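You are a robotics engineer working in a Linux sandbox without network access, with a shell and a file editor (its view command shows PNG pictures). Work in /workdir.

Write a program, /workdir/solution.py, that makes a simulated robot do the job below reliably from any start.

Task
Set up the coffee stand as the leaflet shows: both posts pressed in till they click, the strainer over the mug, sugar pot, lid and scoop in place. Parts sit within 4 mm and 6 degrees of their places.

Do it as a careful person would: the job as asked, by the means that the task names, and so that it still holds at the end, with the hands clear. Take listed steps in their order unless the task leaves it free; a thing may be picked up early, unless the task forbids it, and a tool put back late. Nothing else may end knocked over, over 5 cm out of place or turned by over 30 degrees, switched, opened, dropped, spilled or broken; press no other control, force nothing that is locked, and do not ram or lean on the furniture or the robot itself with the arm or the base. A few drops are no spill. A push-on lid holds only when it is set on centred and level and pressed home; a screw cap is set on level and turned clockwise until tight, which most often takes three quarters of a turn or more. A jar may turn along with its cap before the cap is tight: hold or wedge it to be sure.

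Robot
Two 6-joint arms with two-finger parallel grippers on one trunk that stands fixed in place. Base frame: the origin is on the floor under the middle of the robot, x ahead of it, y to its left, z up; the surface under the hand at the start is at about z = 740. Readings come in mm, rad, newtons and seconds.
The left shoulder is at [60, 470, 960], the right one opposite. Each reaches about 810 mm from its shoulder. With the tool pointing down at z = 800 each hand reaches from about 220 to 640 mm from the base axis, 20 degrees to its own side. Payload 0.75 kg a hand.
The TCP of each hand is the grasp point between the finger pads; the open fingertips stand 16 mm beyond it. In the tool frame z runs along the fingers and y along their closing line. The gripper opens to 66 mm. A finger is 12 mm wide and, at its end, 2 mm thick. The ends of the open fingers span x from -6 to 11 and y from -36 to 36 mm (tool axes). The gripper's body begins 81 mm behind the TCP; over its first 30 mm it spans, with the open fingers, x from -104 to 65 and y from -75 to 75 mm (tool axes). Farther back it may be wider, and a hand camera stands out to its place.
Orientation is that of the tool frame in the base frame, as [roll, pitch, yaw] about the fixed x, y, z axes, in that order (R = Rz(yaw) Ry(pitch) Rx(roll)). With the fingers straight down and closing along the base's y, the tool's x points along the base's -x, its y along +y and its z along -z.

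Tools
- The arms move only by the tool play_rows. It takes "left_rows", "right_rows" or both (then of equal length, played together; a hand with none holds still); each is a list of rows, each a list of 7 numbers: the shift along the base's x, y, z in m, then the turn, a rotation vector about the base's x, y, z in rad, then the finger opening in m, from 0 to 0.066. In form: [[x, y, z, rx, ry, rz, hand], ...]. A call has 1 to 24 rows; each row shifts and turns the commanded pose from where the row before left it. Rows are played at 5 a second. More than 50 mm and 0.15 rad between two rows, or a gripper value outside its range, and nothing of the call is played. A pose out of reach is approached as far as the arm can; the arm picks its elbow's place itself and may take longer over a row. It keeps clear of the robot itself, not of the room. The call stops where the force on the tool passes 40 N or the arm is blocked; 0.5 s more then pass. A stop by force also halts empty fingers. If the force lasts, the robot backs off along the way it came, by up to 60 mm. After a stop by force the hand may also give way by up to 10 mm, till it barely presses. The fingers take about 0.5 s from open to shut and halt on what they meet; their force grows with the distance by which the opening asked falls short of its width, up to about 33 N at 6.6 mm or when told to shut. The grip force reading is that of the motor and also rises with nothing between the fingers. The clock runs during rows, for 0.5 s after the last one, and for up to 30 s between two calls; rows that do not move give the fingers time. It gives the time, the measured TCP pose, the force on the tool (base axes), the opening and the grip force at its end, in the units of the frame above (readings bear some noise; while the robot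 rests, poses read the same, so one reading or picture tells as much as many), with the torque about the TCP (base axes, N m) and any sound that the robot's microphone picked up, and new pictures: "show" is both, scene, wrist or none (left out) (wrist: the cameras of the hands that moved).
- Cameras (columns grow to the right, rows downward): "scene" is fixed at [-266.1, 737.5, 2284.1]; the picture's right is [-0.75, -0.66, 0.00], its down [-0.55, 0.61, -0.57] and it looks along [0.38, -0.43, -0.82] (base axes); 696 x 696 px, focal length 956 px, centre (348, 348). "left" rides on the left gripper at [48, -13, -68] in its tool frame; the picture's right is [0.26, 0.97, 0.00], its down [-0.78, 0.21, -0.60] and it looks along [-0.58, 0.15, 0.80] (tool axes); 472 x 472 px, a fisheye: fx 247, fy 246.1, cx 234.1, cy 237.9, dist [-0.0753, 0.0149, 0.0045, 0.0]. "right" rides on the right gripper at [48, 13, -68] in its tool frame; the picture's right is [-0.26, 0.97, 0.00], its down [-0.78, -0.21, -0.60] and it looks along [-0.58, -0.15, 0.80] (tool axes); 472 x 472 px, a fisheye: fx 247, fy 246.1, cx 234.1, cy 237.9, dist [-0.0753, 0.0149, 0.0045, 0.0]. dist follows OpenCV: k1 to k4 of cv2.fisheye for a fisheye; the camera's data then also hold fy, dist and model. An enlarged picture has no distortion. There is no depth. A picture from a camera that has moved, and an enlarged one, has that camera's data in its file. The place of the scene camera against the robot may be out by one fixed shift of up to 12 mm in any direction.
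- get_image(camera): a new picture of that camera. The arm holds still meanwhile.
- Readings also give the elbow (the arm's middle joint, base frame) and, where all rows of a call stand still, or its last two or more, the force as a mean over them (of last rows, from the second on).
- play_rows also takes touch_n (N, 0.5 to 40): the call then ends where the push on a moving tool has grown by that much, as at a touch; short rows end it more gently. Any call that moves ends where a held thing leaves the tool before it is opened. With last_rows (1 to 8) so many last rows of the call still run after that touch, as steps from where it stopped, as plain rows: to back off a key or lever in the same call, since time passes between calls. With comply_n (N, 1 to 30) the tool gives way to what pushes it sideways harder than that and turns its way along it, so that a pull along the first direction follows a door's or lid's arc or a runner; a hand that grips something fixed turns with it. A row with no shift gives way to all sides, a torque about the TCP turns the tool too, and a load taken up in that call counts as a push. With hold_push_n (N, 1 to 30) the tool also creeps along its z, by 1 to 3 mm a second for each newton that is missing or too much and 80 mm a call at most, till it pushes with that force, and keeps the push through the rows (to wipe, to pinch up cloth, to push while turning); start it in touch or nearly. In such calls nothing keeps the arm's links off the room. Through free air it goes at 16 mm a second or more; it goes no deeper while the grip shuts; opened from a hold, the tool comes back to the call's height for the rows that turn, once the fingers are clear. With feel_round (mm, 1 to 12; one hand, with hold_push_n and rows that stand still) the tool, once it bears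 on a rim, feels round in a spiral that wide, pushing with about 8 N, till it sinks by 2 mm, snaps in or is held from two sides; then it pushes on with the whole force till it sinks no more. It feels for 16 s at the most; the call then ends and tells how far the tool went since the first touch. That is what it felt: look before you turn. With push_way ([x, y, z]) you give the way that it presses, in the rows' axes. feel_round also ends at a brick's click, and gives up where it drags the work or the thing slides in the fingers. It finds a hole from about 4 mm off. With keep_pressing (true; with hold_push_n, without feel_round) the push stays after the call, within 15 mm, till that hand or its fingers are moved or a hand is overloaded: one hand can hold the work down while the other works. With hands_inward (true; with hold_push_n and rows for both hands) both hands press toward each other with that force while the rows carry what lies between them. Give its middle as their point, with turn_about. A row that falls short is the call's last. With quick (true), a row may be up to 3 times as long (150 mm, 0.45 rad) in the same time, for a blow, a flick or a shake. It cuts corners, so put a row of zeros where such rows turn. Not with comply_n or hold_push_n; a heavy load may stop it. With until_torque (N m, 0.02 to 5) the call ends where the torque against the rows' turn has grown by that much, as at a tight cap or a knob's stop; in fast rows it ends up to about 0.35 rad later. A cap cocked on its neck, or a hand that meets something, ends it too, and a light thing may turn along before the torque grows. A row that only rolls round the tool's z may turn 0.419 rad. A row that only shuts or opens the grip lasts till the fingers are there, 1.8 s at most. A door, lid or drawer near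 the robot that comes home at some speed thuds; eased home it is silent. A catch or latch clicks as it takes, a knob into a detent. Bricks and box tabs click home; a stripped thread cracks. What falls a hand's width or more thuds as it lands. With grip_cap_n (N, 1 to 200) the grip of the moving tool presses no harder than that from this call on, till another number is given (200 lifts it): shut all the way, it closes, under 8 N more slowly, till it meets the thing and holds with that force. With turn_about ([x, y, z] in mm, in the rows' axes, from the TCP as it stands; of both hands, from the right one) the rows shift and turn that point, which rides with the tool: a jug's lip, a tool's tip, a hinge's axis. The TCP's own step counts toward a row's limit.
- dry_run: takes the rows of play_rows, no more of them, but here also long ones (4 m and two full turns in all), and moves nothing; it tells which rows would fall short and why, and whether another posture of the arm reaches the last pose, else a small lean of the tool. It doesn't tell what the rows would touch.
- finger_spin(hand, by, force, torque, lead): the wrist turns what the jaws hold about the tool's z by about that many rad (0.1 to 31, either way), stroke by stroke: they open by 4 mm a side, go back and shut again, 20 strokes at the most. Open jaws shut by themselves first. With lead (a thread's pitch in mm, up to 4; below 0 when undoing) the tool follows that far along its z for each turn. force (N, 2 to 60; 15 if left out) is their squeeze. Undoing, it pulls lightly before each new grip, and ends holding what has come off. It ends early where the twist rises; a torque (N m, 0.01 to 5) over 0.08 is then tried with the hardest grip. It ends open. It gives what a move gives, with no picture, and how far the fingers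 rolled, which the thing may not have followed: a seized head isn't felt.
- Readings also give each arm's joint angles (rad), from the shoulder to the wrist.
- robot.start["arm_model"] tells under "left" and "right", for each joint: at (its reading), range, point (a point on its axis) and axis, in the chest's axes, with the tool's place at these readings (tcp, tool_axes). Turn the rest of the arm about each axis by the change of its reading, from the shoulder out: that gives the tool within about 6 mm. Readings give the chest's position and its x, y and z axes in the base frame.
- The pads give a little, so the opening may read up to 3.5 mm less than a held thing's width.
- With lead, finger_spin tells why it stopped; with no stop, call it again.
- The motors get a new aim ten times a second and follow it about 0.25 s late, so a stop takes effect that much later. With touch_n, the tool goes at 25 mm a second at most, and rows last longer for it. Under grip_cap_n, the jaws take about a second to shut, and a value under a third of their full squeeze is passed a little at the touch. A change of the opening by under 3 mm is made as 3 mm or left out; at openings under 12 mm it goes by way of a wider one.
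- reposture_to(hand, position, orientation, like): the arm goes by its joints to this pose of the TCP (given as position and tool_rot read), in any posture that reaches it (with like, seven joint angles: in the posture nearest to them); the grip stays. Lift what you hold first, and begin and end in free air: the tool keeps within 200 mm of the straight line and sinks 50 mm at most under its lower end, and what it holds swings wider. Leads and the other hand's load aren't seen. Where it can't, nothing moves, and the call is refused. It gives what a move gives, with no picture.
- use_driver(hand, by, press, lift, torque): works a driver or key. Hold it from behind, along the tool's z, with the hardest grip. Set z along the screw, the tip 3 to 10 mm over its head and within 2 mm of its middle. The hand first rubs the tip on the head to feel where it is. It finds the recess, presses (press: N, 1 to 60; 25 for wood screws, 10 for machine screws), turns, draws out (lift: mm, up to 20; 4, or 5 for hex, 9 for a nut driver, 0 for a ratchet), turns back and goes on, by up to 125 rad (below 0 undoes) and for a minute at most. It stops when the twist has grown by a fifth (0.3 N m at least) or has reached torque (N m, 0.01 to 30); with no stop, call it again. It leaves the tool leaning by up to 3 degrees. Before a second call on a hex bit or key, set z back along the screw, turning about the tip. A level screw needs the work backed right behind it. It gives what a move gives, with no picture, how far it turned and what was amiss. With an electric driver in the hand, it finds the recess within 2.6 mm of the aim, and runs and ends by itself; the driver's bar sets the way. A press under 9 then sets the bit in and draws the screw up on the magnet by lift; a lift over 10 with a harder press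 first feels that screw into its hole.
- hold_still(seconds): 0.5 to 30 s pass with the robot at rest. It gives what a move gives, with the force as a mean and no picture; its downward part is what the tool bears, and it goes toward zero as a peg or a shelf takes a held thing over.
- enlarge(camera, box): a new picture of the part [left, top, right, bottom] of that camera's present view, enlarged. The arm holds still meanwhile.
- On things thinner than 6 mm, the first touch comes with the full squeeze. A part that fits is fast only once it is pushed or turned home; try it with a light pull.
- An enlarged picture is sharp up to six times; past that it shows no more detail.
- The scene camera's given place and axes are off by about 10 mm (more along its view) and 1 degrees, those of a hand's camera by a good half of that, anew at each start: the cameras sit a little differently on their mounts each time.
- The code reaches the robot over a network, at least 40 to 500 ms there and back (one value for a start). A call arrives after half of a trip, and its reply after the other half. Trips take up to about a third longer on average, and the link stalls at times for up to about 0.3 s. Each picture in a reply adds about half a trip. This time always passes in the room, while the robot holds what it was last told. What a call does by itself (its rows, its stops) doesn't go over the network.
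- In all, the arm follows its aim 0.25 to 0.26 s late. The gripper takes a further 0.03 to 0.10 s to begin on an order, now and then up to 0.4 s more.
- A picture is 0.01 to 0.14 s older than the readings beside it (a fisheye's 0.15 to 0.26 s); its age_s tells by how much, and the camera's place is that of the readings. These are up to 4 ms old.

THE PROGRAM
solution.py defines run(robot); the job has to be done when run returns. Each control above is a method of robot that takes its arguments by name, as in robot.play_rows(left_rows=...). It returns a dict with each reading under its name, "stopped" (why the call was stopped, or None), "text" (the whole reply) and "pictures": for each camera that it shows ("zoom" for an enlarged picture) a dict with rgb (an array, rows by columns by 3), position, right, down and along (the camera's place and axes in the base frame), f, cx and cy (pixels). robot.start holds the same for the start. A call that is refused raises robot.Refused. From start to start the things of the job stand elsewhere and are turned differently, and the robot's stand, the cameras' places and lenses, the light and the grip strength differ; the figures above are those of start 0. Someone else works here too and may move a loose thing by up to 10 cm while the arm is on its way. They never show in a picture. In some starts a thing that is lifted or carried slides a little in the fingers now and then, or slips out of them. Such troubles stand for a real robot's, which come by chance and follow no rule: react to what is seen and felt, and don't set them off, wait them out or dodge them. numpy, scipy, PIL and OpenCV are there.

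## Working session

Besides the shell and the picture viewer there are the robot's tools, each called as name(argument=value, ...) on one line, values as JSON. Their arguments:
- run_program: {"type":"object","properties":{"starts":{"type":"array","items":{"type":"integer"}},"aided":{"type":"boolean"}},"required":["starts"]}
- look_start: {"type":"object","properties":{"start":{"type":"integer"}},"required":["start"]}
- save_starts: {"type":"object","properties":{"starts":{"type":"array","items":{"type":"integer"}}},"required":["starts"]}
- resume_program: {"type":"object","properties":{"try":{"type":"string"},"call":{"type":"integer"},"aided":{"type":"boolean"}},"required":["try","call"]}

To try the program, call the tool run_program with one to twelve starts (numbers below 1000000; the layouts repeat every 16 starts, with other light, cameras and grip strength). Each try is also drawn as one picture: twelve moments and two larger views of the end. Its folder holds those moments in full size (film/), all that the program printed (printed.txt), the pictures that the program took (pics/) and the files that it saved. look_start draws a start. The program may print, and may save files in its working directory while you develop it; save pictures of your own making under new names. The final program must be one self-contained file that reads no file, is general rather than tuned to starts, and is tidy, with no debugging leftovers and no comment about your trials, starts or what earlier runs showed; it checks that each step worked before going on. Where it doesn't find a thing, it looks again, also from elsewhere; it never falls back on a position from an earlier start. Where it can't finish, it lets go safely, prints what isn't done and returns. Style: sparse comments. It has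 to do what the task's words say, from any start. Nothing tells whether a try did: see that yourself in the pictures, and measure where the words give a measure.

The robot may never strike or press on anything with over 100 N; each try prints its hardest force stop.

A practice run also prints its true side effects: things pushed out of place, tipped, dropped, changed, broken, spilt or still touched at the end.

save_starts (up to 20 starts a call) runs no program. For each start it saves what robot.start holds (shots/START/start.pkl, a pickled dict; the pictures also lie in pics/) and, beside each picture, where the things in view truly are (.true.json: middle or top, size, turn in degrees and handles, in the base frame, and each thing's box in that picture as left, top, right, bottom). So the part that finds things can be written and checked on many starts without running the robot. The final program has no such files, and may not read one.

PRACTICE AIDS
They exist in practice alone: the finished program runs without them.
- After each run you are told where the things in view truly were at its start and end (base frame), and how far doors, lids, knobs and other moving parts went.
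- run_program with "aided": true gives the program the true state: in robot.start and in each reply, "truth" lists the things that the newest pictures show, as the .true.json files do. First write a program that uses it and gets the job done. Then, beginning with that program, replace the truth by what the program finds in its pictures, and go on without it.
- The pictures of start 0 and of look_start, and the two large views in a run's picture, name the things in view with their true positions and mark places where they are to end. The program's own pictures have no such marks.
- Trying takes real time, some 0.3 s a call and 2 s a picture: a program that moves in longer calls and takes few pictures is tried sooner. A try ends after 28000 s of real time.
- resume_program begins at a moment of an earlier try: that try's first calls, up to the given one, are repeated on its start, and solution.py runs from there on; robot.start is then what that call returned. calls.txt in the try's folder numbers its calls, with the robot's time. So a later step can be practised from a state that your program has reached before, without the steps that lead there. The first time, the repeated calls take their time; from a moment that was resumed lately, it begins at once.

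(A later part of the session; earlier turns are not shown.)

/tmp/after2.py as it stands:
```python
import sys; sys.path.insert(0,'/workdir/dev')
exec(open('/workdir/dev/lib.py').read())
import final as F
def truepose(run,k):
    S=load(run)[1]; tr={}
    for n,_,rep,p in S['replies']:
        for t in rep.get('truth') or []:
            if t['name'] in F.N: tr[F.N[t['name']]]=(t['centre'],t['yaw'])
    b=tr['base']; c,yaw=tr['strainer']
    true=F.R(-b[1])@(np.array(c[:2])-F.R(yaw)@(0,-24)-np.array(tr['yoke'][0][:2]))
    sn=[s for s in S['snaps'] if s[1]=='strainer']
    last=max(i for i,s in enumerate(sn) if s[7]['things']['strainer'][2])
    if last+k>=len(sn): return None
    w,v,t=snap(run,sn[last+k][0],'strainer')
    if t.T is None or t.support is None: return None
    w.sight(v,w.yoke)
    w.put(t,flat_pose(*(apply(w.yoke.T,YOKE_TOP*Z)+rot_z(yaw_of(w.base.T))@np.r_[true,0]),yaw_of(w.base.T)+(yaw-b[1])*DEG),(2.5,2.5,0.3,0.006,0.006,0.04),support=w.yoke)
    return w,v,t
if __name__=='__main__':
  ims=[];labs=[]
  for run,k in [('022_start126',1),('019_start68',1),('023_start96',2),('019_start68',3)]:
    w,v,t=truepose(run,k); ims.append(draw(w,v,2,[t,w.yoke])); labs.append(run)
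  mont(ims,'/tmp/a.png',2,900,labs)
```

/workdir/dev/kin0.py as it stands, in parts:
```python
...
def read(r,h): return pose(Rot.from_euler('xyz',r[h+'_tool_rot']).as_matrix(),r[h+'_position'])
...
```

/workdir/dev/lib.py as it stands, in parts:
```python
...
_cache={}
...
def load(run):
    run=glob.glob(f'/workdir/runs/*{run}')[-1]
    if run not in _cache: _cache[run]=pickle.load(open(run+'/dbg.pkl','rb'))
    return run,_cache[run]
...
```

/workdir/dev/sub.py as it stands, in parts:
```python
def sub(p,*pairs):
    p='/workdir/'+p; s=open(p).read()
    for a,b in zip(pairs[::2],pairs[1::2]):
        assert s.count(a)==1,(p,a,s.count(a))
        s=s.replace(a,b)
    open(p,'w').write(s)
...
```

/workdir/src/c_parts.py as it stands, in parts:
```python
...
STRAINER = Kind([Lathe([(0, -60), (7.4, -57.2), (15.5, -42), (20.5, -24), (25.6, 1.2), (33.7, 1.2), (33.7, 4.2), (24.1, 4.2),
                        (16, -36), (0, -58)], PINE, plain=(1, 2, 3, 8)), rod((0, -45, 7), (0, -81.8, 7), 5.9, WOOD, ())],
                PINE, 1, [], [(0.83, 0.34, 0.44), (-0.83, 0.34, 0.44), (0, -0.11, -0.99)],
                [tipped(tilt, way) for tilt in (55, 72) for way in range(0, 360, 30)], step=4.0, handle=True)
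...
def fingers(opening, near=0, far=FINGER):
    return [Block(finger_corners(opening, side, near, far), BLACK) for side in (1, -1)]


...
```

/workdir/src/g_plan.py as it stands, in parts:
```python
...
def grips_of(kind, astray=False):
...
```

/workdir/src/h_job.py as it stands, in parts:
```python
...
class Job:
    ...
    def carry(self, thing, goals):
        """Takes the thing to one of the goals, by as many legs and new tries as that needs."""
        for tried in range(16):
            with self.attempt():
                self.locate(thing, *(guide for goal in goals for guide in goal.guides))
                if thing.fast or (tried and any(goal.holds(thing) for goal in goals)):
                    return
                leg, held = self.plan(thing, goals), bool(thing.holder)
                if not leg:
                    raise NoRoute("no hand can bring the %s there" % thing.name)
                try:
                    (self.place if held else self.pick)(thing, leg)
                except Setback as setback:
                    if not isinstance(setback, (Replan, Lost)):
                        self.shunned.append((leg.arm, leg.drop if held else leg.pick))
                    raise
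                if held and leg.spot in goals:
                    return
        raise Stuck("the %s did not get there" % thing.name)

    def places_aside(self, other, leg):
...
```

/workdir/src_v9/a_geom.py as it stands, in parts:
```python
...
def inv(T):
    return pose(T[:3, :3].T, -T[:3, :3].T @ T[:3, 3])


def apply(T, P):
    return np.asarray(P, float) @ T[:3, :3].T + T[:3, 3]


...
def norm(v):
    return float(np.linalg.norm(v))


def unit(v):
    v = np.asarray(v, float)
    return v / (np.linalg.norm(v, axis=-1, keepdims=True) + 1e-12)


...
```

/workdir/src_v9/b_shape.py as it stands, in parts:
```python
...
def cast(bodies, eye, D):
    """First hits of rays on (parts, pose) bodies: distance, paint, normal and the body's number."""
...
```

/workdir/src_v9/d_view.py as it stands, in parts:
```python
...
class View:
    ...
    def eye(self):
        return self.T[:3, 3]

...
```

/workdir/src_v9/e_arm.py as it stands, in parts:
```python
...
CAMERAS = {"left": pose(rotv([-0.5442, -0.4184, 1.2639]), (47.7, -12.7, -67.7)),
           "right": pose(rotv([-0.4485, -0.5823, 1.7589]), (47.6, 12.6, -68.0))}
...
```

```bash
cd /workdir; export OMP_NUM_THREADS=1 OPENBLAS_NUM_THREADS=1; cat > /tmp/vis.py <<'E'
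exec(open('/tmp/after2.py').read().split("if __name__")[0])
def vis(G,side):
    T=inv(G); eye=CAMERAS[side][:3,3]
    P=apply(T,[(34*math.cos(a),34*math.sin(a),4) for a in np.arange(0,6.28,.26)]+[(0,0,-58)]*4)
    t=cast([(fingers(11.9),np.eye(4))],eye,unit(P-eye))[0]
    return (t>np.linalg.norm(P-eye,axis=1)).mean()
rows={}
for g in grips_of(STRAINER):
    z=g.G[:3,2]; y=g.G[:3,1]; lean=math.degrees(math.asin(np.clip(z[1],-1,1))); roll=math.degrees(math.atan(y[2]/y[0])); cam=apply(g.G,CAMERAS['left'][:3,3])
    rows.setdefault((round(lean),g.G[1,0]>0),{})[round(roll)]=(vis(g.G,'left'),vis(g.G,'right'))
for k in sorted(rows,key=lambda k:(k[1],k[0])): print(k,' '.join(f'{r:+d}:{a:.2f}/{b:.2f}' for r,(a,b) in sorted(rows[k].items())))
for p in ('023','022','019'):
  for r in sorted(glob.glob(f'/workdir/runs/{p}*')):
    run=r.split('/')[-1]; S=load(run)[1]; sn=[s for s in S['snaps'] if s[1]=='strainer' and s[7]['things']['strainer'][2]][-1]
    G=inv(sn[7]['things']['strainer'][0]); z=G[:3,2]; y=G[:3,1]
    print(run,sn[2],round(math.degrees(math.asin(z[1]))),round(math.degrees(math.atan(y[2]/y[0]))),G[1,0]>0,f'{vis(G,sn[2]):.2f}',end='; '); _cache.clear()
E
python3 /tmp/vis.py
```

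```text
(-51, np.False_) +0:0.38/0.34
(-46, np.False_) -15:0.28/0.34 +0:0.38/0.34 +15:0.38/0.24
(-41, np.False_) -30:0.34/0.24 -15:0.28/0.34 +0:0.41/0.38 +15:0.41/0.24 +30:0.28/0.31
(-35, np.False_) -45:0.52/0.31 -30:0.34/0.28 -15:0.28/0.38 +0:0.41/0.38 +15:0.41/0.24 +30:0.28/0.31 +45:0.31/0.52
(-28, np.False_) -45:0.52/0.34 -30:0.38/0.28 -15:0.28/0.38 +0:0.41/0.38 +15:0.41/0.28 +30:0.28/0.34 +45:0.34/0.52
(-20, np.False_) -45:0.52/0.31 -30:0.34/0.28 -15:0.28/0.38 +0:0.38/0.38 +15:0.41/0.31 +30:0.28/0.34 +45:0.31/0.52
(-10, np.False_) -45:0.52/0.34 -30:0.31/0.28 -15:0.24/0.38 +0:0.38/0.41 +15:0.45/0.31 +30:0.31/0.34 +45:0.34/0.52
(0, np.False_) -45:0.45/0.38 -30:0.31/0.28 -15:0.24/0.38 +0:0.38/0.38 +15:0.38/0.28 +30:0.31/0.31 +45:0.38/0.52
(10, np.False_) -45:0.38/0.38 -30:0.31/0.24 -15:0.24/0.38 +0:0.38/0.38 +15:0.38/0.24 +30:0.28/0.28 +45:0.38/0.41
(20, np.False_) -45:0.45/0.38 -30:0.38/0.24 -15:0.38/0.38 +0:0.24/0.34 +15:0.38/0.38 +30:0.28/0.41 +45:0.38/0.48
(28, np.False_) -45:0.45/0.34 -30:0.38/0.38 -15:0.34/0.34 +0:0.34/0.34 +15:0.38/0.34 +30:0.41/0.41 +45:0.38/0.45
(35, np.False_) -45:0.41/0.48 -30:0.38/0.38 -15:0.34/0.34 +0:0.34/0.34 +15:0.34/0.34 +30:0.38/0.34 +45:0.48/0.41
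(41, np.False_) -45:0.38/0.55 -30:0.31/0.45 -15:0.34/0.34 +0:0.34/0.34 +15:0.34/0.34 +30:0.48/0.34 +45:0.62/0.38
(46, np.False_) -45:0.38/0.62 -30:0.31/0.52 -15:0.34/0.45 +0:0.34/0.34 +15:0.48/0.34 +30:0.55/0.34 +45:0.66/0.38
(50, np.False_) -45:0.24/0.62 -30:0.17/0.41 -15:0.31/0.21 +0:0.34/0.34 +15:0.21/0.31 +30:0.41/0.21 +45:0.62/0.24
(51, np.False_) -45:0.48/0.62 -30:0.31/0.55 -15:0.28/0.52 +0:0.31/0.31 +15:0.55/0.31 +30:0.59/0.31 +45:0.69/0.52
(62, np.False_) -45:0.55/0.69 -30:0.52/0.62 -15:0.38/0.59 +0:0.52/0.55 +15:0.59/0.45 +30:0.62/0.55 +45:0.76/0.59
(70, np.False_) -45:0.52/0.66 -30:0.45/0.55 -15:0.72/0.48 +0:0.59/0.55 +15:0.48/0.62 +30:0.52/0.41 +45:0.66/0.45
(75, np.False_) -45:0.69/0.72 -30:0.86/0.69 -15:0.93/0.79 +0:0.90/0.93 +15:0.76/0.97 +30:0.66/0.86 +45:0.72/0.72
(90, np.False_) -45:0.93/0.79 -30:1.00/0.93 -15:1.00/1.00 +0:1.00/1.00 +15:1.00/1.00 +30:0.90/1.00 +45:0.79/0.93
(-41, np.True_) -30:1.00/1.00 -15:1.00/1.00 +0:1.00/1.00 +15:1.00/1.00 +30:1.00/1.00
(-35, np.True_) -45:1.00/1.00 -30:1.00/1.00 -15:1.00/1.00 +0:1.00/1.00 +15:1.00/1.00 +30:1.00/1.00 +45:1.00/1.00
(-28, np.True_) -45:1.00/1.00 -30:1.00/1.00 -15:1.00/1.00 +0:1.00/1.00 +15:1.00/1.00 +30:1.00/1.00 +45:1.00/1.00
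(-20, np.True_) -45:1.00/1.00 -30:1.00/1.00 -15:1.00/1.00 +0:1.00/1.00 +15:1.00/1.00 +30:1.00/1.00 +45:1.00/1.00
(-10, np.True_) -45:1.00/1.00 -30:1.00/1.00 -15:1.00/1.00 +0:1.00/1.00 +15:1.00/1.00 +30:1.00/1.00 +45:1.00/1.00
(0, np.True_) -45:1.00/1.00 -30:1.00/1.00 -15:1.00/1.00 +0:1.00/1.00 +15:1.00/1.00 +30:1.00/1.00 +45:1.00/1.00
(10, np.True_) -45:1.00/1.00 -30:1.00/1.00 -15:1.00/1.00 +0:1.00/1.00 +15:1.00/1.00 +30:1.00/1.00 +45:1.00/1.00
(20, np.True_) -45:1.00/1.00 -30:1.00/1.00 -15:1.00/1.00 +0:1.00/1.00 +15:1.00/1.00 +30:1.00/1.00 +45:1.00/1.00
(28, np.True_) -45:1.00/1.00 -30:1.00/1.00 -15:1.00/1.00 +0:1.00/1.00 +15:1.00/1.00 +30:1.00/1.00 +45:1.00/1.00
(35, np.True_) -45:1.00/1.00 -30:1.00/1.00 -15:1.00/1.00 +0:1.00/1.00 +15:1.00/1.00 +30:1.00/1.00 +45:1.00/1.00
(41, np.True_) -45:1.00/1.00 -30:1.00/1.00 -15:1.00/1.00 +0:1.00/1.00 +15:1.00/1.00 +30:1.00/1.00 +45:1.00/1.00
(46, np.True_) -45:1.00/1.00 -30:1.00/1.00 -15:1.00/1.00 +0:1.00/1.00 +15:1.00/1.00 +30:1.00/1.00 +45:1.00/1.00
(50, np.True_) -45:1.00/1.00 -30:1.00/1.00 -15:1.00/1.00 +0:1.00/1.00 +15:1.00/1.00 +30:1.00/1.00 +45:1.00/1.00
(51, np.True_) -45:1.00/1.00 -30:1.00/1.00 -15:1.00/1.00 +0:1.00/1.00 +15:1.00/1.00 +30:1.00/1.00 +45:1.00/1.00
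(62, np.True_) -45:1.00/1.00 -30:1.00/1.00 -15:1.00/1.00 +0:1.00/1.00 +15:1.00/1.00 +30:1.00/1.00 +45:1.00/1.00
(70, np.True_) -45:1.00/1.00 -30:1.00/1.00 -15:1.00/1.00 +0:1.00/1.00 +15:1.00/1.00 +30:1.00/1.00 +45:1.00/1.00
(75, np.True_) -45:1.00/0.93 -30:0.86/1.00 -15:1.00/0.86 +0:1.00/1.00 +15:0.86/1.00 +30:1.00/0.86 +45:0.97/1.00
(90, np.True_) -45:0.72/0.79 -30:0.79/0.72 -15:0.97/0.83 +0:1.00/0.93 +15:0.79/0.97 +30:0.72/0.79 +45:0.79/0.72
023_start100 left 48 -3 False 0.28; 023_start103 left 31 -5 False 0.34; 023_start107 left 51 1 True 1.00; 023_start111 left 5 0 False 0.38; 023_start124 right -36 15 True 1.00; 023_start142 right 36 17 False 0.34; 023_start96 right 11 1 False 0.34; 023_start97 right 8 -2 False 0.38; 023_start98 right 2 -43 False 0.38; 023_start99 right -4 -45 False 0.38; 022_start126 right 35 19 False 0.34; 022_start142 right 36 19 False 0.34; 022_start80 right 10 0 False 0.34; 022_start82 right -1 -45 False 0.38; 022_start85 right 41 -15 True 1.00; 022_start86 right 1 30 False 0.31; 022_start88 right -28 -15 True 1.00; 022_start89 right 10 15 False 0.24; 022_start91 left 51 1 True 1.00; 022_start93 left 35 0 True 1.00; 019_start65 right 10 0 False 0.38; 019_start66 right -1 -43 False 0.38; 019_start67 right -11 -45 False 0.38; 019_start68 left 46 2 False 0.31; 019_start70 right 10 38 False 0.34; 019_start71 left 35 -1 True 1.00; 019_start72 right -29 -15 True 1.00; 019_start74 left -24 28 True 1.00; 019_start76 right -28 12 True 1.00; 019_start77 left 35 0 True 1.00; 019_start78 right 34 18 False 0.34; 019_start79 left 20 30 False 0.24; 
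```

```bash
cd /workdir; python3 - <<'E'
exec(open('dev/sub.py').read())
sub('src/h_job.py','''                if held and leg.spot in goals:
                    return
''','''                if held and leg.spot in goals:
                    self.shunned += [(leg.arm, leg.drop)] * (leg.spot is thing.goal and not thing.snug)
                    return
''')
E
sh dev/mk.sh; python3 -c "
import ast;ast.parse(open('solution.py').read())"
```

```text
(no output)
```

run_program(starts=[111,100,99,144,145,146,149,150,152,153,154,157], aided=true)

```text
start 111: the program ran to its end; ended at 820 s after 432 calls; force stops 0; side effects: none; picture: runs/024_start111/film.png
truly, at the start (base frame, mm): stand base middle [410.0, 34.0, 752.0], turned -167.0 degrees; coffee scoop middle [395.0, 166.0, 746.0], turned -99.0 degrees; enamel mug middle [325.0, -414.0, 768.0], turned 159.0 degrees; sugar pot middle [338.0, -256.0, 763.0], turned 142.0 degrees; sugar pot lid middle [420.0, -252.0, 753.0], turned -179.0 degrees; ring yoke middle [610.0, 65.0, 746.0], turned 103.0 degrees; flannel strainer middle [597.0, -245.0, 796.0], turned -49.0 degrees; turned post middle [639.0, 356.0, 827.0], turned -85.0 degrees; turned post middle [644.0, 296.0, 827.0], turned -85.0 degrees; strainer beaker middle [615.0, -229.0, 780.0], turned -119.0 degrees
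truly, at the end (base frame, mm): stand base middle [410.0, 34.0, 752.0], turned -167.0 degrees; coffee scoop middle [335.0, -21.0, 800.0], turned -166.0 degrees; enamel mug middle [440.0, 52.0, 786.0], turned -166.0 degrees; sugar pot middle [329.0, 33.0, 781.0], turned 10.0 degrees; sugar pot lid middle [328.0, 34.0, 811.0], turned -14.0 degrees; ring yoke middle [444.0, 42.0, 900.0], turned -167.0 degrees; flannel strainer middle [439.0, 65.0, 883.0], turned -167.0 degrees; turned post middle [500.0, 55.0, 829.0], turned -126.0 degrees; turned post middle [387.0, 28.0, 829.0], turned -126.0 degrees
193 mug; 245 pot; 298 lid; 480 scoop; 535 post_a; 584 post_b; 649 yoke; 799 strainer;

start 100: the program ran to its end; ended at 895 s after 462 calls; force stops 0; side effects: none; picture: runs/024_start100/film.png
truly, at the start (base frame, mm): stand base middle [506.0, 64.0, 752.0], turned -175.0 degrees; coffee scoop middle [431.0, -111.0, 746.0], turned 26.0 degrees; enamel mug middle [645.0, -149.0, 768.0], turned -49.0 degrees; sugar pot middle [587.0, -466.0, 763.0], turned 61.0 degrees; sugar pot lid middle [324.0, -172.0, 753.0], turned 45.0 degrees; ring yoke middle [300.0, 238.0, 746.0], turned 107.0 degrees; flannel strainer middle [520.0, -195.0, 796.0], turned -1.0 degrees; turned post middle [588.0, 322.0, 827.0], turned -77.0 degrees; turned post middle [602.0, 263.0, 827.0], turned -77.0 degrees; yoke rest middle [465.0, 300.0, 746.0], turned -90.0 degrees; strainer beaker middle [521.0, -171.0, 780.0], turned -71.0 degrees; peg block middle [602.0, 263.0, 751.0], turned -77.0 degrees
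truly, at the end (base frame, mm): stand base middle [506.0, 64.0, 752.0], turned -175.0 degrees; coffee scoop middle [424.0, 20.0, 800.0], turned -175.0 degrees; enamel mug middle [539.0, 78.0, 786.0], turned -175.0 degrees; sugar pot middle [425.0, 76.0, 781.0], turned -153.0 degrees; sugar pot lid middle [425.0, 76.0, 811.0], turned 135.0 degrees; ring yoke middle [541.0, 67.0, 900.0], turned 5.0 degrees; flannel strainer middle [538.0, 93.0, 883.0], turned -174.0 degrees; turned post middle [599.0, 73.0, 829.0], turned -10.0 degrees; turned post middle [483.0, 62.0, 829.0], turned -96.0 degrees
249 mug; 307 pot; 360 lid; 460 scoop; 520 post_a; 604 post_b; 707 yoke; 874 strainer;

start 99: the program ran to its end; ended at 762 s after 406 calls; force stops 0; side effects: none; picture: runs/024_start99/film.png
truly, at the start (base frame, mm): stand base middle [425.0, 26.0, 752.0], turned -152.0 degrees; coffee scoop middle [667.0, 259.0, 746.0], turned 172.0 degrees; enamel mug middle [383.0, -183.0, 768.0], turned -49.0 degrees; sugar pot middle [452.0, -297.0, 763.0], turned 39.0 degrees; sugar pot lid middle [701.0, -218.0, 753.0], turned -15.0 degrees; ring yoke middle [409.0, 256.0, 753.0], turned -69.0 degrees; flannel strainer middle [571.0, -234.0, 796.0], turned -5.0 degrees; turned post middle [586.0, 371.0, 827.0], turned -107.0 degrees; turned post middle [569.0, 314.0, 827.0], turned -107.0 degrees; yoke rest middle [465.0, 300.0, 746.0], turned -90.0 degrees; strainer beaker middle [574.0, -210.0, 780.0], turned -75.0 degrees; peg block middle [569.0, 314.0, 751.0], turned -107.0 degrees
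truly, at the end (base frame, mm): stand base middle [424.0, 27.0, 752.0], turned -152.0 degrees; coffee scoop middle [366.0, -44.0, 800.0], turned -152.0 degrees; enamel mug middle [450.0, 53.0, 786.0], turned -153.0 degrees; sugar pot middle [344.0, 6.0, 781.0], turned -79.0 degrees; sugar pot lid middle [344.0, 6.0, 811.0], turned 84.0 degrees; ring yoke middle [455.0, 43.0, 900.0], turned -152.0 degrees; flannel strainer middle [442.0, 64.0, 883.0], turned -152.0 degrees; turned post middle [404.0, 16.0, 829.0], turned -164.0 degrees; turned post middle [506.0, 70.0, 829.0], turned -123.0 degrees
114 mug; 169 pot; 219 lid; 445 scoop; 500 post_b; 553 post_a; 614 yoke; 734 strainer;

start 144: the program ran to its end; ended at 565 s after 323 calls; force stops 0; side effects: none; picture: runs/024_start144/film.png
truly, at the start (base frame, mm): stand base middle [321.0, 48.0, 752.0], turned -58.0 degrees; coffee scoop middle [595.0, 57.0, 746.0], turned 5.0 degrees; enamel mug middle [508.0, 19.0, 768.0], turned -47.0 degrees; sugar pot middle [690.0, -341.0, 763.0], turned -139.0 degrees; sugar pot lid middle [369.0, -293.0, 753.0], turned -88.0 degrees; ring yoke middle [376.0, 293.0, 754.0], turned -108.0 degrees; flannel strainer middle [518.0, -257.0, 796.0], turned -43.0 degrees; turned post middle [620.0, 359.0, 827.0], turned -100.0 degrees; turned post middle [610.0, 300.0, 827.0], turned -100.0 degrees; yoke rest middle [402.0, 258.0, 746.0], turned -66.0 degrees; strainer beaker middle [534.0, -239.0, 780.0], turned -113.0 degrees; peg block middle [610.0, 300.0, 751.0], turned -100.0 degrees
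truly, at the end (base frame, mm): stand base middle [320.0, 48.0, 752.0], turned -58.0 degrees; coffee scoop middle [395.0, -5.0, 800.0], turned -58.0 degrees; enamel mug middle [293.0, 72.0, 786.0], turned -59.0 degrees; sugar pot middle [348.0, -29.0, 781.0], turned -14.0 degrees; sugar pot lid middle [349.0, -30.0, 811.0], turned -148.0 degrees; ring yoke middle [303.0, 78.0, 900.0], turned -58.0 degrees; flannel strainer middle [283.0, 67.0, 883.0], turned -59.0 degrees; turned post middle [332.0, 29.0, 829.0], turned -138.0 degrees; turned post middle [272.0, 128.0, 829.0], turned -148.0 degrees
112 mug; 170 pot; 216 lid; 321 scoop; 374 post_a; 424 post_b; 475 yoke; 540 strainer;

start 145: the program ran to its end; ended at 572 s after 335 calls; force stops 0; side effects: none; picture: runs/024_start145/film.png
truly, at the start (base frame, mm): stand base middle [398.0, 32.0, 752.0], turned -6.0 degrees; coffee scoop middle [662.0, 350.0, 746.0], turned 35.0 degrees; enamel mug middle [428.0, -101.0, 768.0], turned -122.0 degrees; sugar pot middle [479.0, -387.0, 763.0], turned 140.0 degrees; sugar pot lid middle [624.0, 67.0, 753.0], turned -119.0 degrees; ring yoke middle [315.0, 281.0, 746.0], turned 144.0 degrees; flannel strainer middle [567.0, -243.0, 796.0], turned -23.0 degrees; turned post middle [547.0, 436.0, 827.0], turned -87.0 degrees; turned post middle [550.0, 376.0, 827.0], turned -87.0 degrees; yoke rest middle [465.0, 300.0, 746.0], turned -90.0 degrees; strainer beaker middle [576.0, -221.0, 780.0], turned -93.0 degrees; peg block middle [550.0, 376.0, 751.0], turned -87.0 degrees
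truly, at the end (base frame, mm): stand base middle [398.0, 32.0, 752.0], turned -6.0 degrees; coffee scoop middle [486.0, 60.0, 800.0], turned -5.0 degrees; enamel mug middle [361.0, 26.0, 786.0], turned -6.0 degrees; sugar pot middle [476.0, 6.0, 781.0], turned -77.0 degrees; sugar pot lid middle [476.0, 5.0, 811.0], turned -166.0 degrees; ring yoke middle [364.0, 37.0, 900.0], turned -6.0 degrees; flannel strainer middle [363.0, 12.0, 883.0], turned -6.0 degrees; turned post middle [421.0, 30.0, 829.0], turned -127.0 degrees; turned post middle [306.0, 42.0, 829.0], turned -107.0 degrees
126 mug; 182 pot; 230 lid; 328 scoop; 379 post_b; 433 post_a; 482 yoke; 546 strainer;

start 146: the program ran to its end; ended at 651 s after 360 calls; force stops 0; side effects: none; picture: runs/024_start146/film.png
truly, at the start (base frame, mm): stand base middle [437.0, 61.0, 752.0], turned -129.0 degrees; coffee scoop middle [633.0, 115.0, 746.0], turned 163.0 degrees; enamel mug middle [316.0, -125.0, 768.0], turned -176.0 degrees; sugar pot middle [522.0, -422.0, 763.0], turned -21.0 degrees; sugar pot lid middle [402.0, -279.0, 753.0], turned 9.0 degrees; ring yoke middle [403.0, 276.0, 754.0], turned 163.0 degrees; flannel strainer middle [520.0, -166.0, 796.0], turned -54.0 degrees; turned post middle [627.0, 340.0, 827.0], turned -91.0 degrees; turned post middle [626.0, 280.0, 827.0], turned -91.0 degrees; strainer beaker middle [539.0, -152.0, 780.0], turned -124.0 degrees
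truly, at the end (base frame, mm): stand base middle [437.0, 62.0, 752.0], turned -129.0 degrees; coffee scoop middle [411.0, -26.0, 800.0], turned -129.0 degrees; enamel mug middle [450.0, 96.0, 786.0], turned -129.0 degrees; sugar pot middle [373.0, 11.0, 781.0], turned 158.0 degrees; sugar pot lid middle [373.0, 10.0, 811.0], turned -180.0 degrees; ring yoke middle [459.0, 89.0, 900.0], turned -129.0 degrees; flannel strainer middle [441.0, 104.0, 883.0], turned -130.0 degrees; turned post middle [422.0, 44.0, 829.0], turned -120.0 degrees; turned post middle [496.0, 134.0, 829.0], turned -110.0 degrees
124 mug; 176 pot; 230 lid; 414 scoop; 466 post_a; 516 post_b; 560 yoke; 625 strainer;

start 149: the program ran to its end; ended at 829 s after 474 calls; force stops 0; side effects: none; picture: runs/024_start149/film.png
truly, at the start (base frame, mm): stand base middle [558.0, -22.0, 752.0], turned -87.0 degrees; coffee scoop middle [665.0, 310.0, 746.0], turned 131.0 degrees; enamel mug middle [331.0, -80.0, 768.0], turned -55.0 degrees; sugar pot middle [496.0, -302.0, 763.0], turned -30.0 degrees; sugar pot lid middle [455.0, -488.0, 753.0], turned 58.0 degrees; ring yoke middle [360.0, 237.0, 754.0], turned 176.0 degrees; flannel strainer middle [622.0, -261.0, 796.0], turned -24.0 degrees; turned post middle [561.0, 381.0, 827.0], turned -89.0 degrees; turned post middle [562.0, 321.0, 827.0], turned -89.0 degrees; strainer beaker middle [632.0, -239.0, 780.0], turned -94.0 degrees
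truly, at the end (base frame, mm): stand base middle [559.0, -22.0, 752.0], turned -87.0 degrees; coffee scoop middle [600.0, -106.0, 800.0], turned -87.0 degrees; enamel mug middle [548.0, 11.0, 786.0], turned -86.0 degrees; sugar pot middle [546.0, -102.0, 781.0], turned 88.0 degrees; sugar pot lid middle [546.0, -102.0, 811.0], turned -167.0 degrees; ring yoke middle [557.0, 13.0, 900.0], turned 93.0 degrees; flannel strainer middle [534.0, 12.0, 883.0], turned -87.0 degrees; turned post middle [560.0, -45.0, 829.0], turned -37.0 degrees; turned post middle [555.0, 71.0, 829.0], turned -28.0 degrees
102 mug; 158 pot; 208 lid; 479 scoop; 607 post_b; 666 post_a; 720 yoke; 802 strainer;

start 150: the program ran to its end; ended at 792 s after 395 calls; force stops 0; side effects: none; picture: runs/024_start150/film.png
truly, at the start (base frame, mm): stand base middle [543.0, 32.0, 752.0], turned 28.0 degrees; coffee scoop middle [501.0, 380.0, 746.0], turned 125.0 degrees; enamel mug middle [525.0, -337.0, 768.0], turned -104.0 degrees; sugar pot middle [346.0, 105.0, 763.0], turned 19.0 degrees; sugar pot lid middle [332.0, -133.0, 753.0], turned -132.0 degrees; ring yoke middle [434.0, 277.0, 755.0], turned 34.0 degrees; flannel strainer middle [589.0, -179.0, 796.0], turned -18.0 degrees; turned post middle [585.0, 315.0, 827.0], turned -94.0 degrees; turned post middle [581.0, 255.0, 827.0], turned -94.0 degrees; strainer beaker middle [596.0, -156.0, 780.0], turned -88.0 degrees
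truly, at the end (base frame, mm): stand base middle [543.0, 32.0, 752.0], turned 29.0 degrees; coffee scoop middle [601.0, 105.0, 800.0], turned 28.0 degrees; enamel mug middle [518.0, 7.0, 786.0], turned 29.0 degrees; sugar pot middle [623.0, 54.0, 781.0], turned 123.0 degrees; sugar pot lid middle [624.0, 54.0, 811.0], turned -84.0 degrees; ring yoke middle [513.0, 15.0, 900.0], turned -151.0 degrees; flannel strainer middle [524.0, -6.0, 883.0], turned 28.0 degrees; turned post middle [564.0, 43.0, 829.0], turned -51.0 degrees; turned post middle [462.0, -12.0, 829.0], turned -151.0 degrees
134 mug; 204 pot; 264 lid; 469 scoop; 536 post_a; 607 post_b; 676 yoke; 763 strainer;

start 152: the program ran to its end; ended at 1045 s after 519 calls; force stops 0; side effects: none; picture: runs/024_start152/film.png
truly, at the start (base frame, mm): stand base middle [438.0, -39.0, 752.0], turned 162.0 degrees; coffee scoop middle [635.0, 30.0, 746.0], turned 137.0 degrees; enamel mug middle [608.0, -385.0, 768.0], turned 22.0 degrees; sugar pot middle [633.0, -120.0, 763.0], turned -55.0 degrees; sugar pot lid middle [412.0, -354.0, 753.0], turned 107.0 degrees; ring yoke middle [437.0, 240.0, 757.0], turned -130.0 degrees; flannel strainer middle [540.0, -248.0, 796.0], turned -30.0 degrees; turned post middle [666.0, 338.0, 827.0], turned -107.0 degrees; turned post middle [648.0, 280.0, 827.0], turned -107.0 degrees; strainer beaker middle [552.0, -228.0, 780.0], turned -100.0 degrees; yoke rest middle [465.0, 250.0, 746.0], turned -90.0 degrees
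truly, at the end (base frame, mm): stand base middle [438.0, -39.0, 752.0], turned 162.0 degrees; coffee scoop middle [346.0, -46.0, 800.0], turned 162.0 degrees; enamel mug middle [474.0, -39.0, 786.0], turned 162.0 degrees; sugar pot middle [367.0, 2.0, 781.0], turned -95.0 degrees; sugar pot lid middle [367.0, 1.0, 811.0], turned -66.0 degrees; ring yoke middle [470.0, -50.0, 900.0], turned 162.0 degrees; flannel strainer middle [477.0, -28.0, 883.0], turned 162.0 degrees; turned post middle [416.0, -31.0, 829.0], turned -24.0 degrees; turned post middle [526.0, -67.0, 829.0], turned -88.0 degrees
130 mug; 200 pot; 257 lid; 660 scoop; 730 post_b; 784 post_a; 844 yoke; 1015 strainer;

start 153: the program ran to its end; ended at 619 s after 369 calls; force stops 0; side effects: none; picture: runs/024_start153/film.png
truly, at the start (base frame, mm): stand base middle [488.0, -18.0, 752.0], turned -13.0 degrees; coffee scoop middle [484.0, 97.0, 746.0], turned 79.0 degrees; enamel mug middle [421.0, -295.0, 768.0], turned 114.0 degrees; sugar pot middle [625.0, -423.0, 763.0], turned -148.0 degrees; sugar pot lid middle [276.0, -313.0, 753.0], turned 18.0 degrees; ring yoke middle [336.0, 290.0, 746.0], turned 82.0 degrees; flannel strainer middle [576.0, -278.0, 796.0], turned 19.0 degrees; turned post middle [562.0, 321.0, 827.0], turned -82.0 degrees; turned post middle [570.0, 262.0, 827.0], turned -82.0 degrees; yoke rest middle [465.0, 200.0, 746.0], turned -90.0 degrees; strainer beaker middle [569.0, -255.0, 780.0], turned -51.0 degrees; peg block middle [570.0, 262.0, 751.0], turned -82.0 degrees
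truly, at the end (base frame, mm): stand base middle [487.0, -17.0, 752.0], turned -13.0 degrees; coffee scoop middle [578.0, -2.0, 800.0], turned -14.0 degrees; enamel mug middle [451.0, -18.0, 786.0], turned -12.0 degrees; sugar pot middle [561.0, -53.0, 781.0], turned 172.0 degrees; sugar pot lid middle [561.0, -53.0, 811.0], turned 161.0 degrees; ring yoke middle [454.0, -9.0, 900.0], turned -13.0 degrees; flannel strainer middle [447.0, -33.0, 883.0], turned -13.0 degrees; turned post middle [509.0, -23.0, 829.0], turned -22.0 degrees; turned post middle [396.0, 4.0, 829.0], turned -102.0 degrees
113 mug; 157 pot; 203 lid; 360 scoop; 431 post_a; 480 post_b; 537 yoke; 594 strainer;

start 154: the program ran to its end; ended at 573 s after 324 calls; force stops 0; side effects: none; picture: runs/024_start154/film.png
truly, at the start (base frame, mm): stand base middle [564.0, 191.0, 752.0], turned 33.0 degrees; coffee scoop middle [462.0, 450.0, 746.0], turned -10.0 degrees; enamel mug middle [348.0, 171.0, 768.0], turned -124.0 degrees; sugar pot middle [325.0, 2.0, 763.0], turned 47.0 degrees; sugar pot lid middle [562.0, -242.0, 753.0], turned 97.0 degrees; ring yoke middle [296.0, 326.0, 754.0], turned 160.0 degrees; flannel strainer middle [532.0, -7.0, 796.0], turned 7.0 degrees; turned post middle [607.0, 496.0, 827.0], turned -96.0 degrees; turned post middle [601.0, 437.0, 827.0], turned -96.0 degrees; strainer beaker middle [529.0, 17.0, 780.0], turned -63.0 degrees; yoke rest middle [361.0, 346.0, 746.0], turned -91.0 degrees; peg block middle [601.0, 437.0, 751.0], turned -96.0 degrees
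truly, at the end (base frame, mm): stand base middle [563.0, 192.0, 752.0], turned 32.0 degrees; coffee scoop middle [616.0, 267.0, 800.0], turned 32.0 degrees; enamel mug middle [538.0, 164.0, 786.0], turned 32.0 degrees; sugar pot middle [641.0, 219.0, 781.0], turned 143.0 degrees; sugar pot lid middle [641.0, 220.0, 811.0], turned -3.0 degrees; ring yoke middle [532.0, 174.0, 900.0], turned 32.0 degrees; flannel strainer middle [546.0, 152.0, 883.0], turned 32.0 degrees; turned post middle [483.0, 143.0, 829.0], turned -138.0 degrees; turned post middle [582.0, 204.0, 829.0], turned -120.0 degrees; yoke rest middle [362.0, 347.0, 746.0], turned -91.0 degrees
122 mug; 180 pot; 280 lid; 332 scoop; 382 post_a; 433 post_b; 488 yoke; 553 strainer;

start 157: the program ran to its end; ended at 895 s after 481 calls; force stops 0; side effects: none; picture: runs/024_start157/film.png
truly, at the start (base frame, mm): stand base middle [591.0, 184.0, 752.0], turned -92.0 degrees; coffee scoop middle [726.0, 435.0, 746.0], turned -172.0 degrees; enamel mug middle [405.0, -96.0, 768.0], turned -145.0 degrees; sugar pot middle [558.0, -189.0, 763.0], turned 157.0 degrees; sugar pot lid middle [571.0, -268.0, 753.0], turned -77.0 degrees; ring yoke middle [309.0, 121.0, 746.0], turned 103.0 degrees; flannel strainer middle [522.0, -63.0, 796.0], turned 3.0 degrees; turned post middle [567.0, 481.0, 827.0], turned -83.0 degrees; turned post middle [574.0, 421.0, 827.0], turned -83.0 degrees; strainer beaker middle [521.0, -39.0, 780.0], turned -67.0 degrees; yoke rest middle [465.0, 400.0, 746.0], turned -90.0 degrees; peg block middle [574.0, 421.0, 751.0], turned -83.0 degrees
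truly, at the end (base frame, mm): stand base middle [589.0, 186.0, 752.0], turned -92.0 degrees; coffee scoop middle [622.0, 100.0, 800.0], turned -92.0 degrees; enamel mug middle [580.0, 221.0, 786.0], turned -92.0 degrees; sugar pot middle [568.0, 106.0, 781.0], turned -133.0 degrees; sugar pot lid middle [568.0, 106.0, 811.0], turned -102.0 degrees; ring yoke middle [590.0, 220.0, 900.0], turned -92.0 degrees; flannel strainer middle [566.0, 221.0, 883.0], turned -93.0 degrees; turned post middle [588.0, 163.0, 829.0], turned -132.0 degrees; turned post middle [592.0, 279.0, 829.0], turned -112.0 degrees; yoke rest middle [465.0, 400.0, 746.0], turned -90.0 degrees
120 mug; 212 pot; 310 lid; 561 scoop; 612 post_b; 659 post_a; 740 yoke; 871 strainer;
```

```bash
cd /workdir; python3 dev/final.py 024; cat dev/ev.sh; for s in 111 100 99 144 145 146 149 150 152 153 154 157; do echo "== $s"; grep -E "SETBACK|SLIP|REMEDY|STOP|thud|REFUSED|centre" runs/024_start$s/log.txt | sed -E 's/ +/ /g; s/\[ /[/g' | cut -c1-110; done
```

```text
024_start100 OK  mug 1.4 pot 1.1 lid 1.1 scoop 0.9 post 1.0 post 0.1 yoke 0.1 strai 2.1[0.2 -2.1]
024_start111 OK  mug 1.7 pot 1.1 lid 0.5 scoop 0.8 post 0.6 post 1.0 yoke 0.2 strai 0.4[-0.2 0.3]
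024_start144 OK  mug 0.5 pot 1.0 lid 2.0 scoop 0.6 post 0.5 post 1.7 yoke 1.6 strai 2.7[-0.3 2.7]
024_start145 OK  mug 1.2 pot 0.4 lid 0.8 scoop 1.1 post 0.4 post 0.6 yoke 1.6 strai 2.3[2.3 0.5]
024_start146 OK  mug 1.4 pot 0.4 lid 1.2 scoop 0.9 post 0.5 post 0.5 yoke 0.2 strai 0.7[0.3 0.7]
024_start149 OK  mug 1.5 pot 1.1 lid 1.1 scoop 1.2 post 0.2 post 0.9 yoke 0.2 strai 0.9[-0.3 0.8]
024_start150 OK  mug 1.0 pot 1.7 lid 2.5 scoop 1.2 post 0.9 post 1.1 yoke 0.6 strai 0.4[0.4 -0.0]
024_start152 OK  mug 1.4 pot 1.0 lid 1.9 scoop 1.0 post 0.9 post 0.9 yoke 1.3 strai 2.0[1.3 1.5]
024_start153 OK  mug 0.9 pot 0.5 lid 0.5 scoop 1.0 post 0.9 post 0.4 yoke 1.1 strai 0.7[-0.4 -0.6]
024_start154 OK  mug 1.2 pot 0.6 lid 1.1 scoop 0.6 post 1.2 post 0.5 yoke 1.4 strai 1.1[-0.6 -0.9]
024_start157 OK  mug 0.4 pot 0.7 lid 0.7 scoop 0.2 post 0.2 post 0.3 yoke 1.0 strai 1.3[1.2 -0.2]
024_start99 OK  mug 0.8 pot 1.1 lid 1.1 scoop 0.7 post 0.4 post 0.7 yoke 0.4 strai 1.8[1.7 -0.2]
for r in $*; do echo == $r; grep -E "DROP|SLIP|=====|SETBACK|REMEDY.*True|INQ.*close|drawn|REFUSED|Trace|Error|left the tool" runs/$r/log.txt | sed 's/array(//g; s/  */ /g; s/\. / /g; s/\.,/,/g; s/\.\]/]/g; s/\[ /[/g; s/\.0,/,/g; s/\.0\]/]/g; s/ is not where it was/ gone/' | cut -c1-${W:-175}; done
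== 111
 291.8 #147 centre [-0.5 1. -0.5] [4.8 10.4 -1.2]
 367.8 #186 SETBACK the scoop is not where it was
 786.6 #415 centre [-2.1 0.5 -0. ] [8. -7.1 1.1]
 792.5 #419 centre [0.5 -0.6 1.5] [-4. 2.8 0.8]
== 100
 93.5 #42 STOP play_rows stopped in row 11 (right hand): the held thing left the tool; the commanded pose is n
 93.5 #42 SETBACK the mug is not where it was
 337.8 #158 SLIP lid [0.4 0. -2.8 -0. -0.5 0.1] 0.45 0.91
 351.6 #168 centre [0.4 -0.4 0.1] [6.9 10.2 -1.3]
 544.0 #271 SLIP post_b [2.4 -1.3 -8.2 -0.5 -0.7 0. ] 0.74 0.93
 623.7 #320 STOP play_rows stopped in row 6 (left hand): the held thing left the tool; the commanded pose is n
 623.7 #320 SETBACK the yoke is not where it was
 857.9 #445 SLIP strainer [0.7 -0.3 2.7 -2.6 -1.3 0.5] 0.34 0.87
 857.9 #445 centre [-1.8 -0.3 -0.2] [1.2 -0.3 3.4]
 865.1 #449 centre [-0.5 -0.1 -0.4] [-4.9 2.7 3. ]
== 99
 168.7 #88 REMEDY make_room lid False [0.7s]
 168.7 #88 REMEDY open_route lid True [0.7s]
 212.0 #114 centre [0.5 0.8 -0. ] [7.9 7.7 -2. ]
 291.3 #153 SETBACK the scoop is not where it was
 726.2 #391 centre [0.2 1. -1.7] [1.6 3.4 4.5]
== 144
 209.6 #117 centre [1.3 -0.3 0.3] [6.4 8.5 -1.9]
 526.7 #304 centre [-1.1 1.9 0.5] [3.6 12. 1.4]
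 532.5 #308 centre [0.2 0.7 0.4] [-2.7 -8.6 0.1]
== 145
 65.2 #32 SETBACK the mug lies elsewhere
 223.1 #129 centre [-0.2 -0.5 0.6] [8.1 -6.2 -1.4]
 515.1 #306 SLIP strainer [-0.1 1.4 -0.8 0.3 -0.4 0.3] 0.74 0.90
 538.4 #320 centre [1. 0.6 0.1] [-4.5 -6.5 -1. ]
== 146
 71.1 #33 SETBACK the mug lies elsewhere
 77.8 #36 SETBACK the mug lies elsewhere
 223.3 #125 centre [0.8 -0.5 0.3] [5.9 10.8 -1.4]
 358.4 #187 SLIP scoop [-0.8 -2.1 0.1 -2.2 0.8 -0.2] 0.81 0.92
 609.8 #341 centre [-0. 1.7 1.4] [2.7 6.3 7.4]
 616.9 #345 centre [0.2 0.5 1.8] [-2.3 -5.1 1.2]
== 149
 200.7 #117 centre [0.6 -0.5 0.3] [9.5 6.4 -0.6]
 247.1 #140 STOP play_rows stopped in row 7 (left hand): the held thing left the tool; the commanded pose is n
 247.1 #140 TEXT heard: thud
 247.1 #140 SETBACK the scoop is not where it was
 406.1 #224 SLIP scoop [-0.4 2.3 0.1 2.2 0.4 0.4] 0.75 0.89
 518.4 #289 SLIP post_b [0.7 0.1 -3.4 -0.2 -0.5 -0. ] 0.77 0.87
 772.3 #445 SLIP strainer [-1. 0.8 -4.5 3.4 4.6 0.2] 0.40 0.80
 793.9 #458 centre [0.9 1.1 0.3] [0.6 1.4 2.4]
== 150
 150.8 #67 SETBACK the pot lies elsewhere
 249.4 #122 SLIP lid [0.1 0.2 -2.6 0.2 -0.4 -0.1] 0.36 0.86
 256.3 #126 centre [0.8 -0.4 0.7] [-11. 6.4 2.1]
 276.8 #135 SETBACK the scoop lies elsewhere
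 745.9 #376 centre [1.8 1. -0.3] [3.9 2.5 5.7]
 753.9 #380 centre [0.8 -0. 0. ] [-0.4 -0.2 4. ]
== 152
 249.8 #121 centre [-1. -0.6 0.3] [6.5 11.1 -1.1]
 257.4 #126 REMEDY make_room scoop False [0.9s]
 257.4 #126 REMEDY open_route scoop True [0.9s]
 257.4 #126 REMEDY make_room scoop False [2.1s]
 338.9 #157 SLIP post_a [-2.1 -0.3 0.4 -0.1 1. -0. ] 0.67 0.89
 432.6 #214 SLIP post_a [-1.1 0.1 0.6 0.1 0.4 -0. ] 0.72 0.88
 543.0 #261 REMEDY rake scoop True [34.5s]
 543.0 #261 REMEDY open_route scoop True [36.5s]
 933.7 #462 SETBACK the strainer lies elsewhere
 937.4 #465 SETBACK the strainer lies elsewhere
 946.4 #470 SETBACK the strainer lies elsewhere
 950.0 #473 SETBACK the strainer lies elsewhere
 999.4 #500 centre [1.9 1.2 -0.9] [1.7 2.1 4.5]
1006.3 #504 centre [0.1 -1.2 0.5] [-4.6 -4.9 0.6]
== 153
 197.2 #114 centre [0.1 -0. -0.1] [8.8 9.5 -2.5]
 222.5 #126 SETBACK the scoop lies elsewhere
 587.0 #354 SLIP strainer [-0.5 -0.1 3.9 3.2 -0.9 0. ] 0.42 0.95
 587.0 #354 centre [-1. -0.6 0.6] [1.9 1.6 4.9]
== 154
 67.4 #32 SETBACK the mug lies elsewhere
 158.2 #81 SLIP pot [0.7 -0.9 -1.9 -3.4 -2.8 0.2] 0.65 0.92
 273.7 #146 centre [0.3 0.5 0.3] [10.9 -4.4 -1.4]
 353.6 #194 SLIP post_a [1.3 0.5 -5.1 0.4 -0.3 0.1] 0.73 0.91
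 408.1 #225 SLIP post_b [1. -1.6 -5.3 -0.6 -0.3 -0.1] 0.67 0.95
 492.8 #277 SETBACK the strainer lies elsewhere
 540.0 #307 centre [-0.9 1.5 0.1] [-0.5 0.1 3.8]
 546.1 #311 centre [0.2 -0.5 -0. ] [-4.2 3.2 1.8]
== 157
 303.8 #167 centre [-0.3 -0.3 0.2] [8.8 -6.3 -1.7]
 310.5 #172 REMEDY make_room scoop False [28.5s]
 310.5 #172 REMEDY open_route scoop True [28.5s]
 504.3 #254 SLIP scoop [2.7 -1.7 0.7 -1. -1.7 0.1] 0.48 0.87
 864.5 #467 centre [-0. -0.5 -1.2] [0. -1.4 4.6]
```

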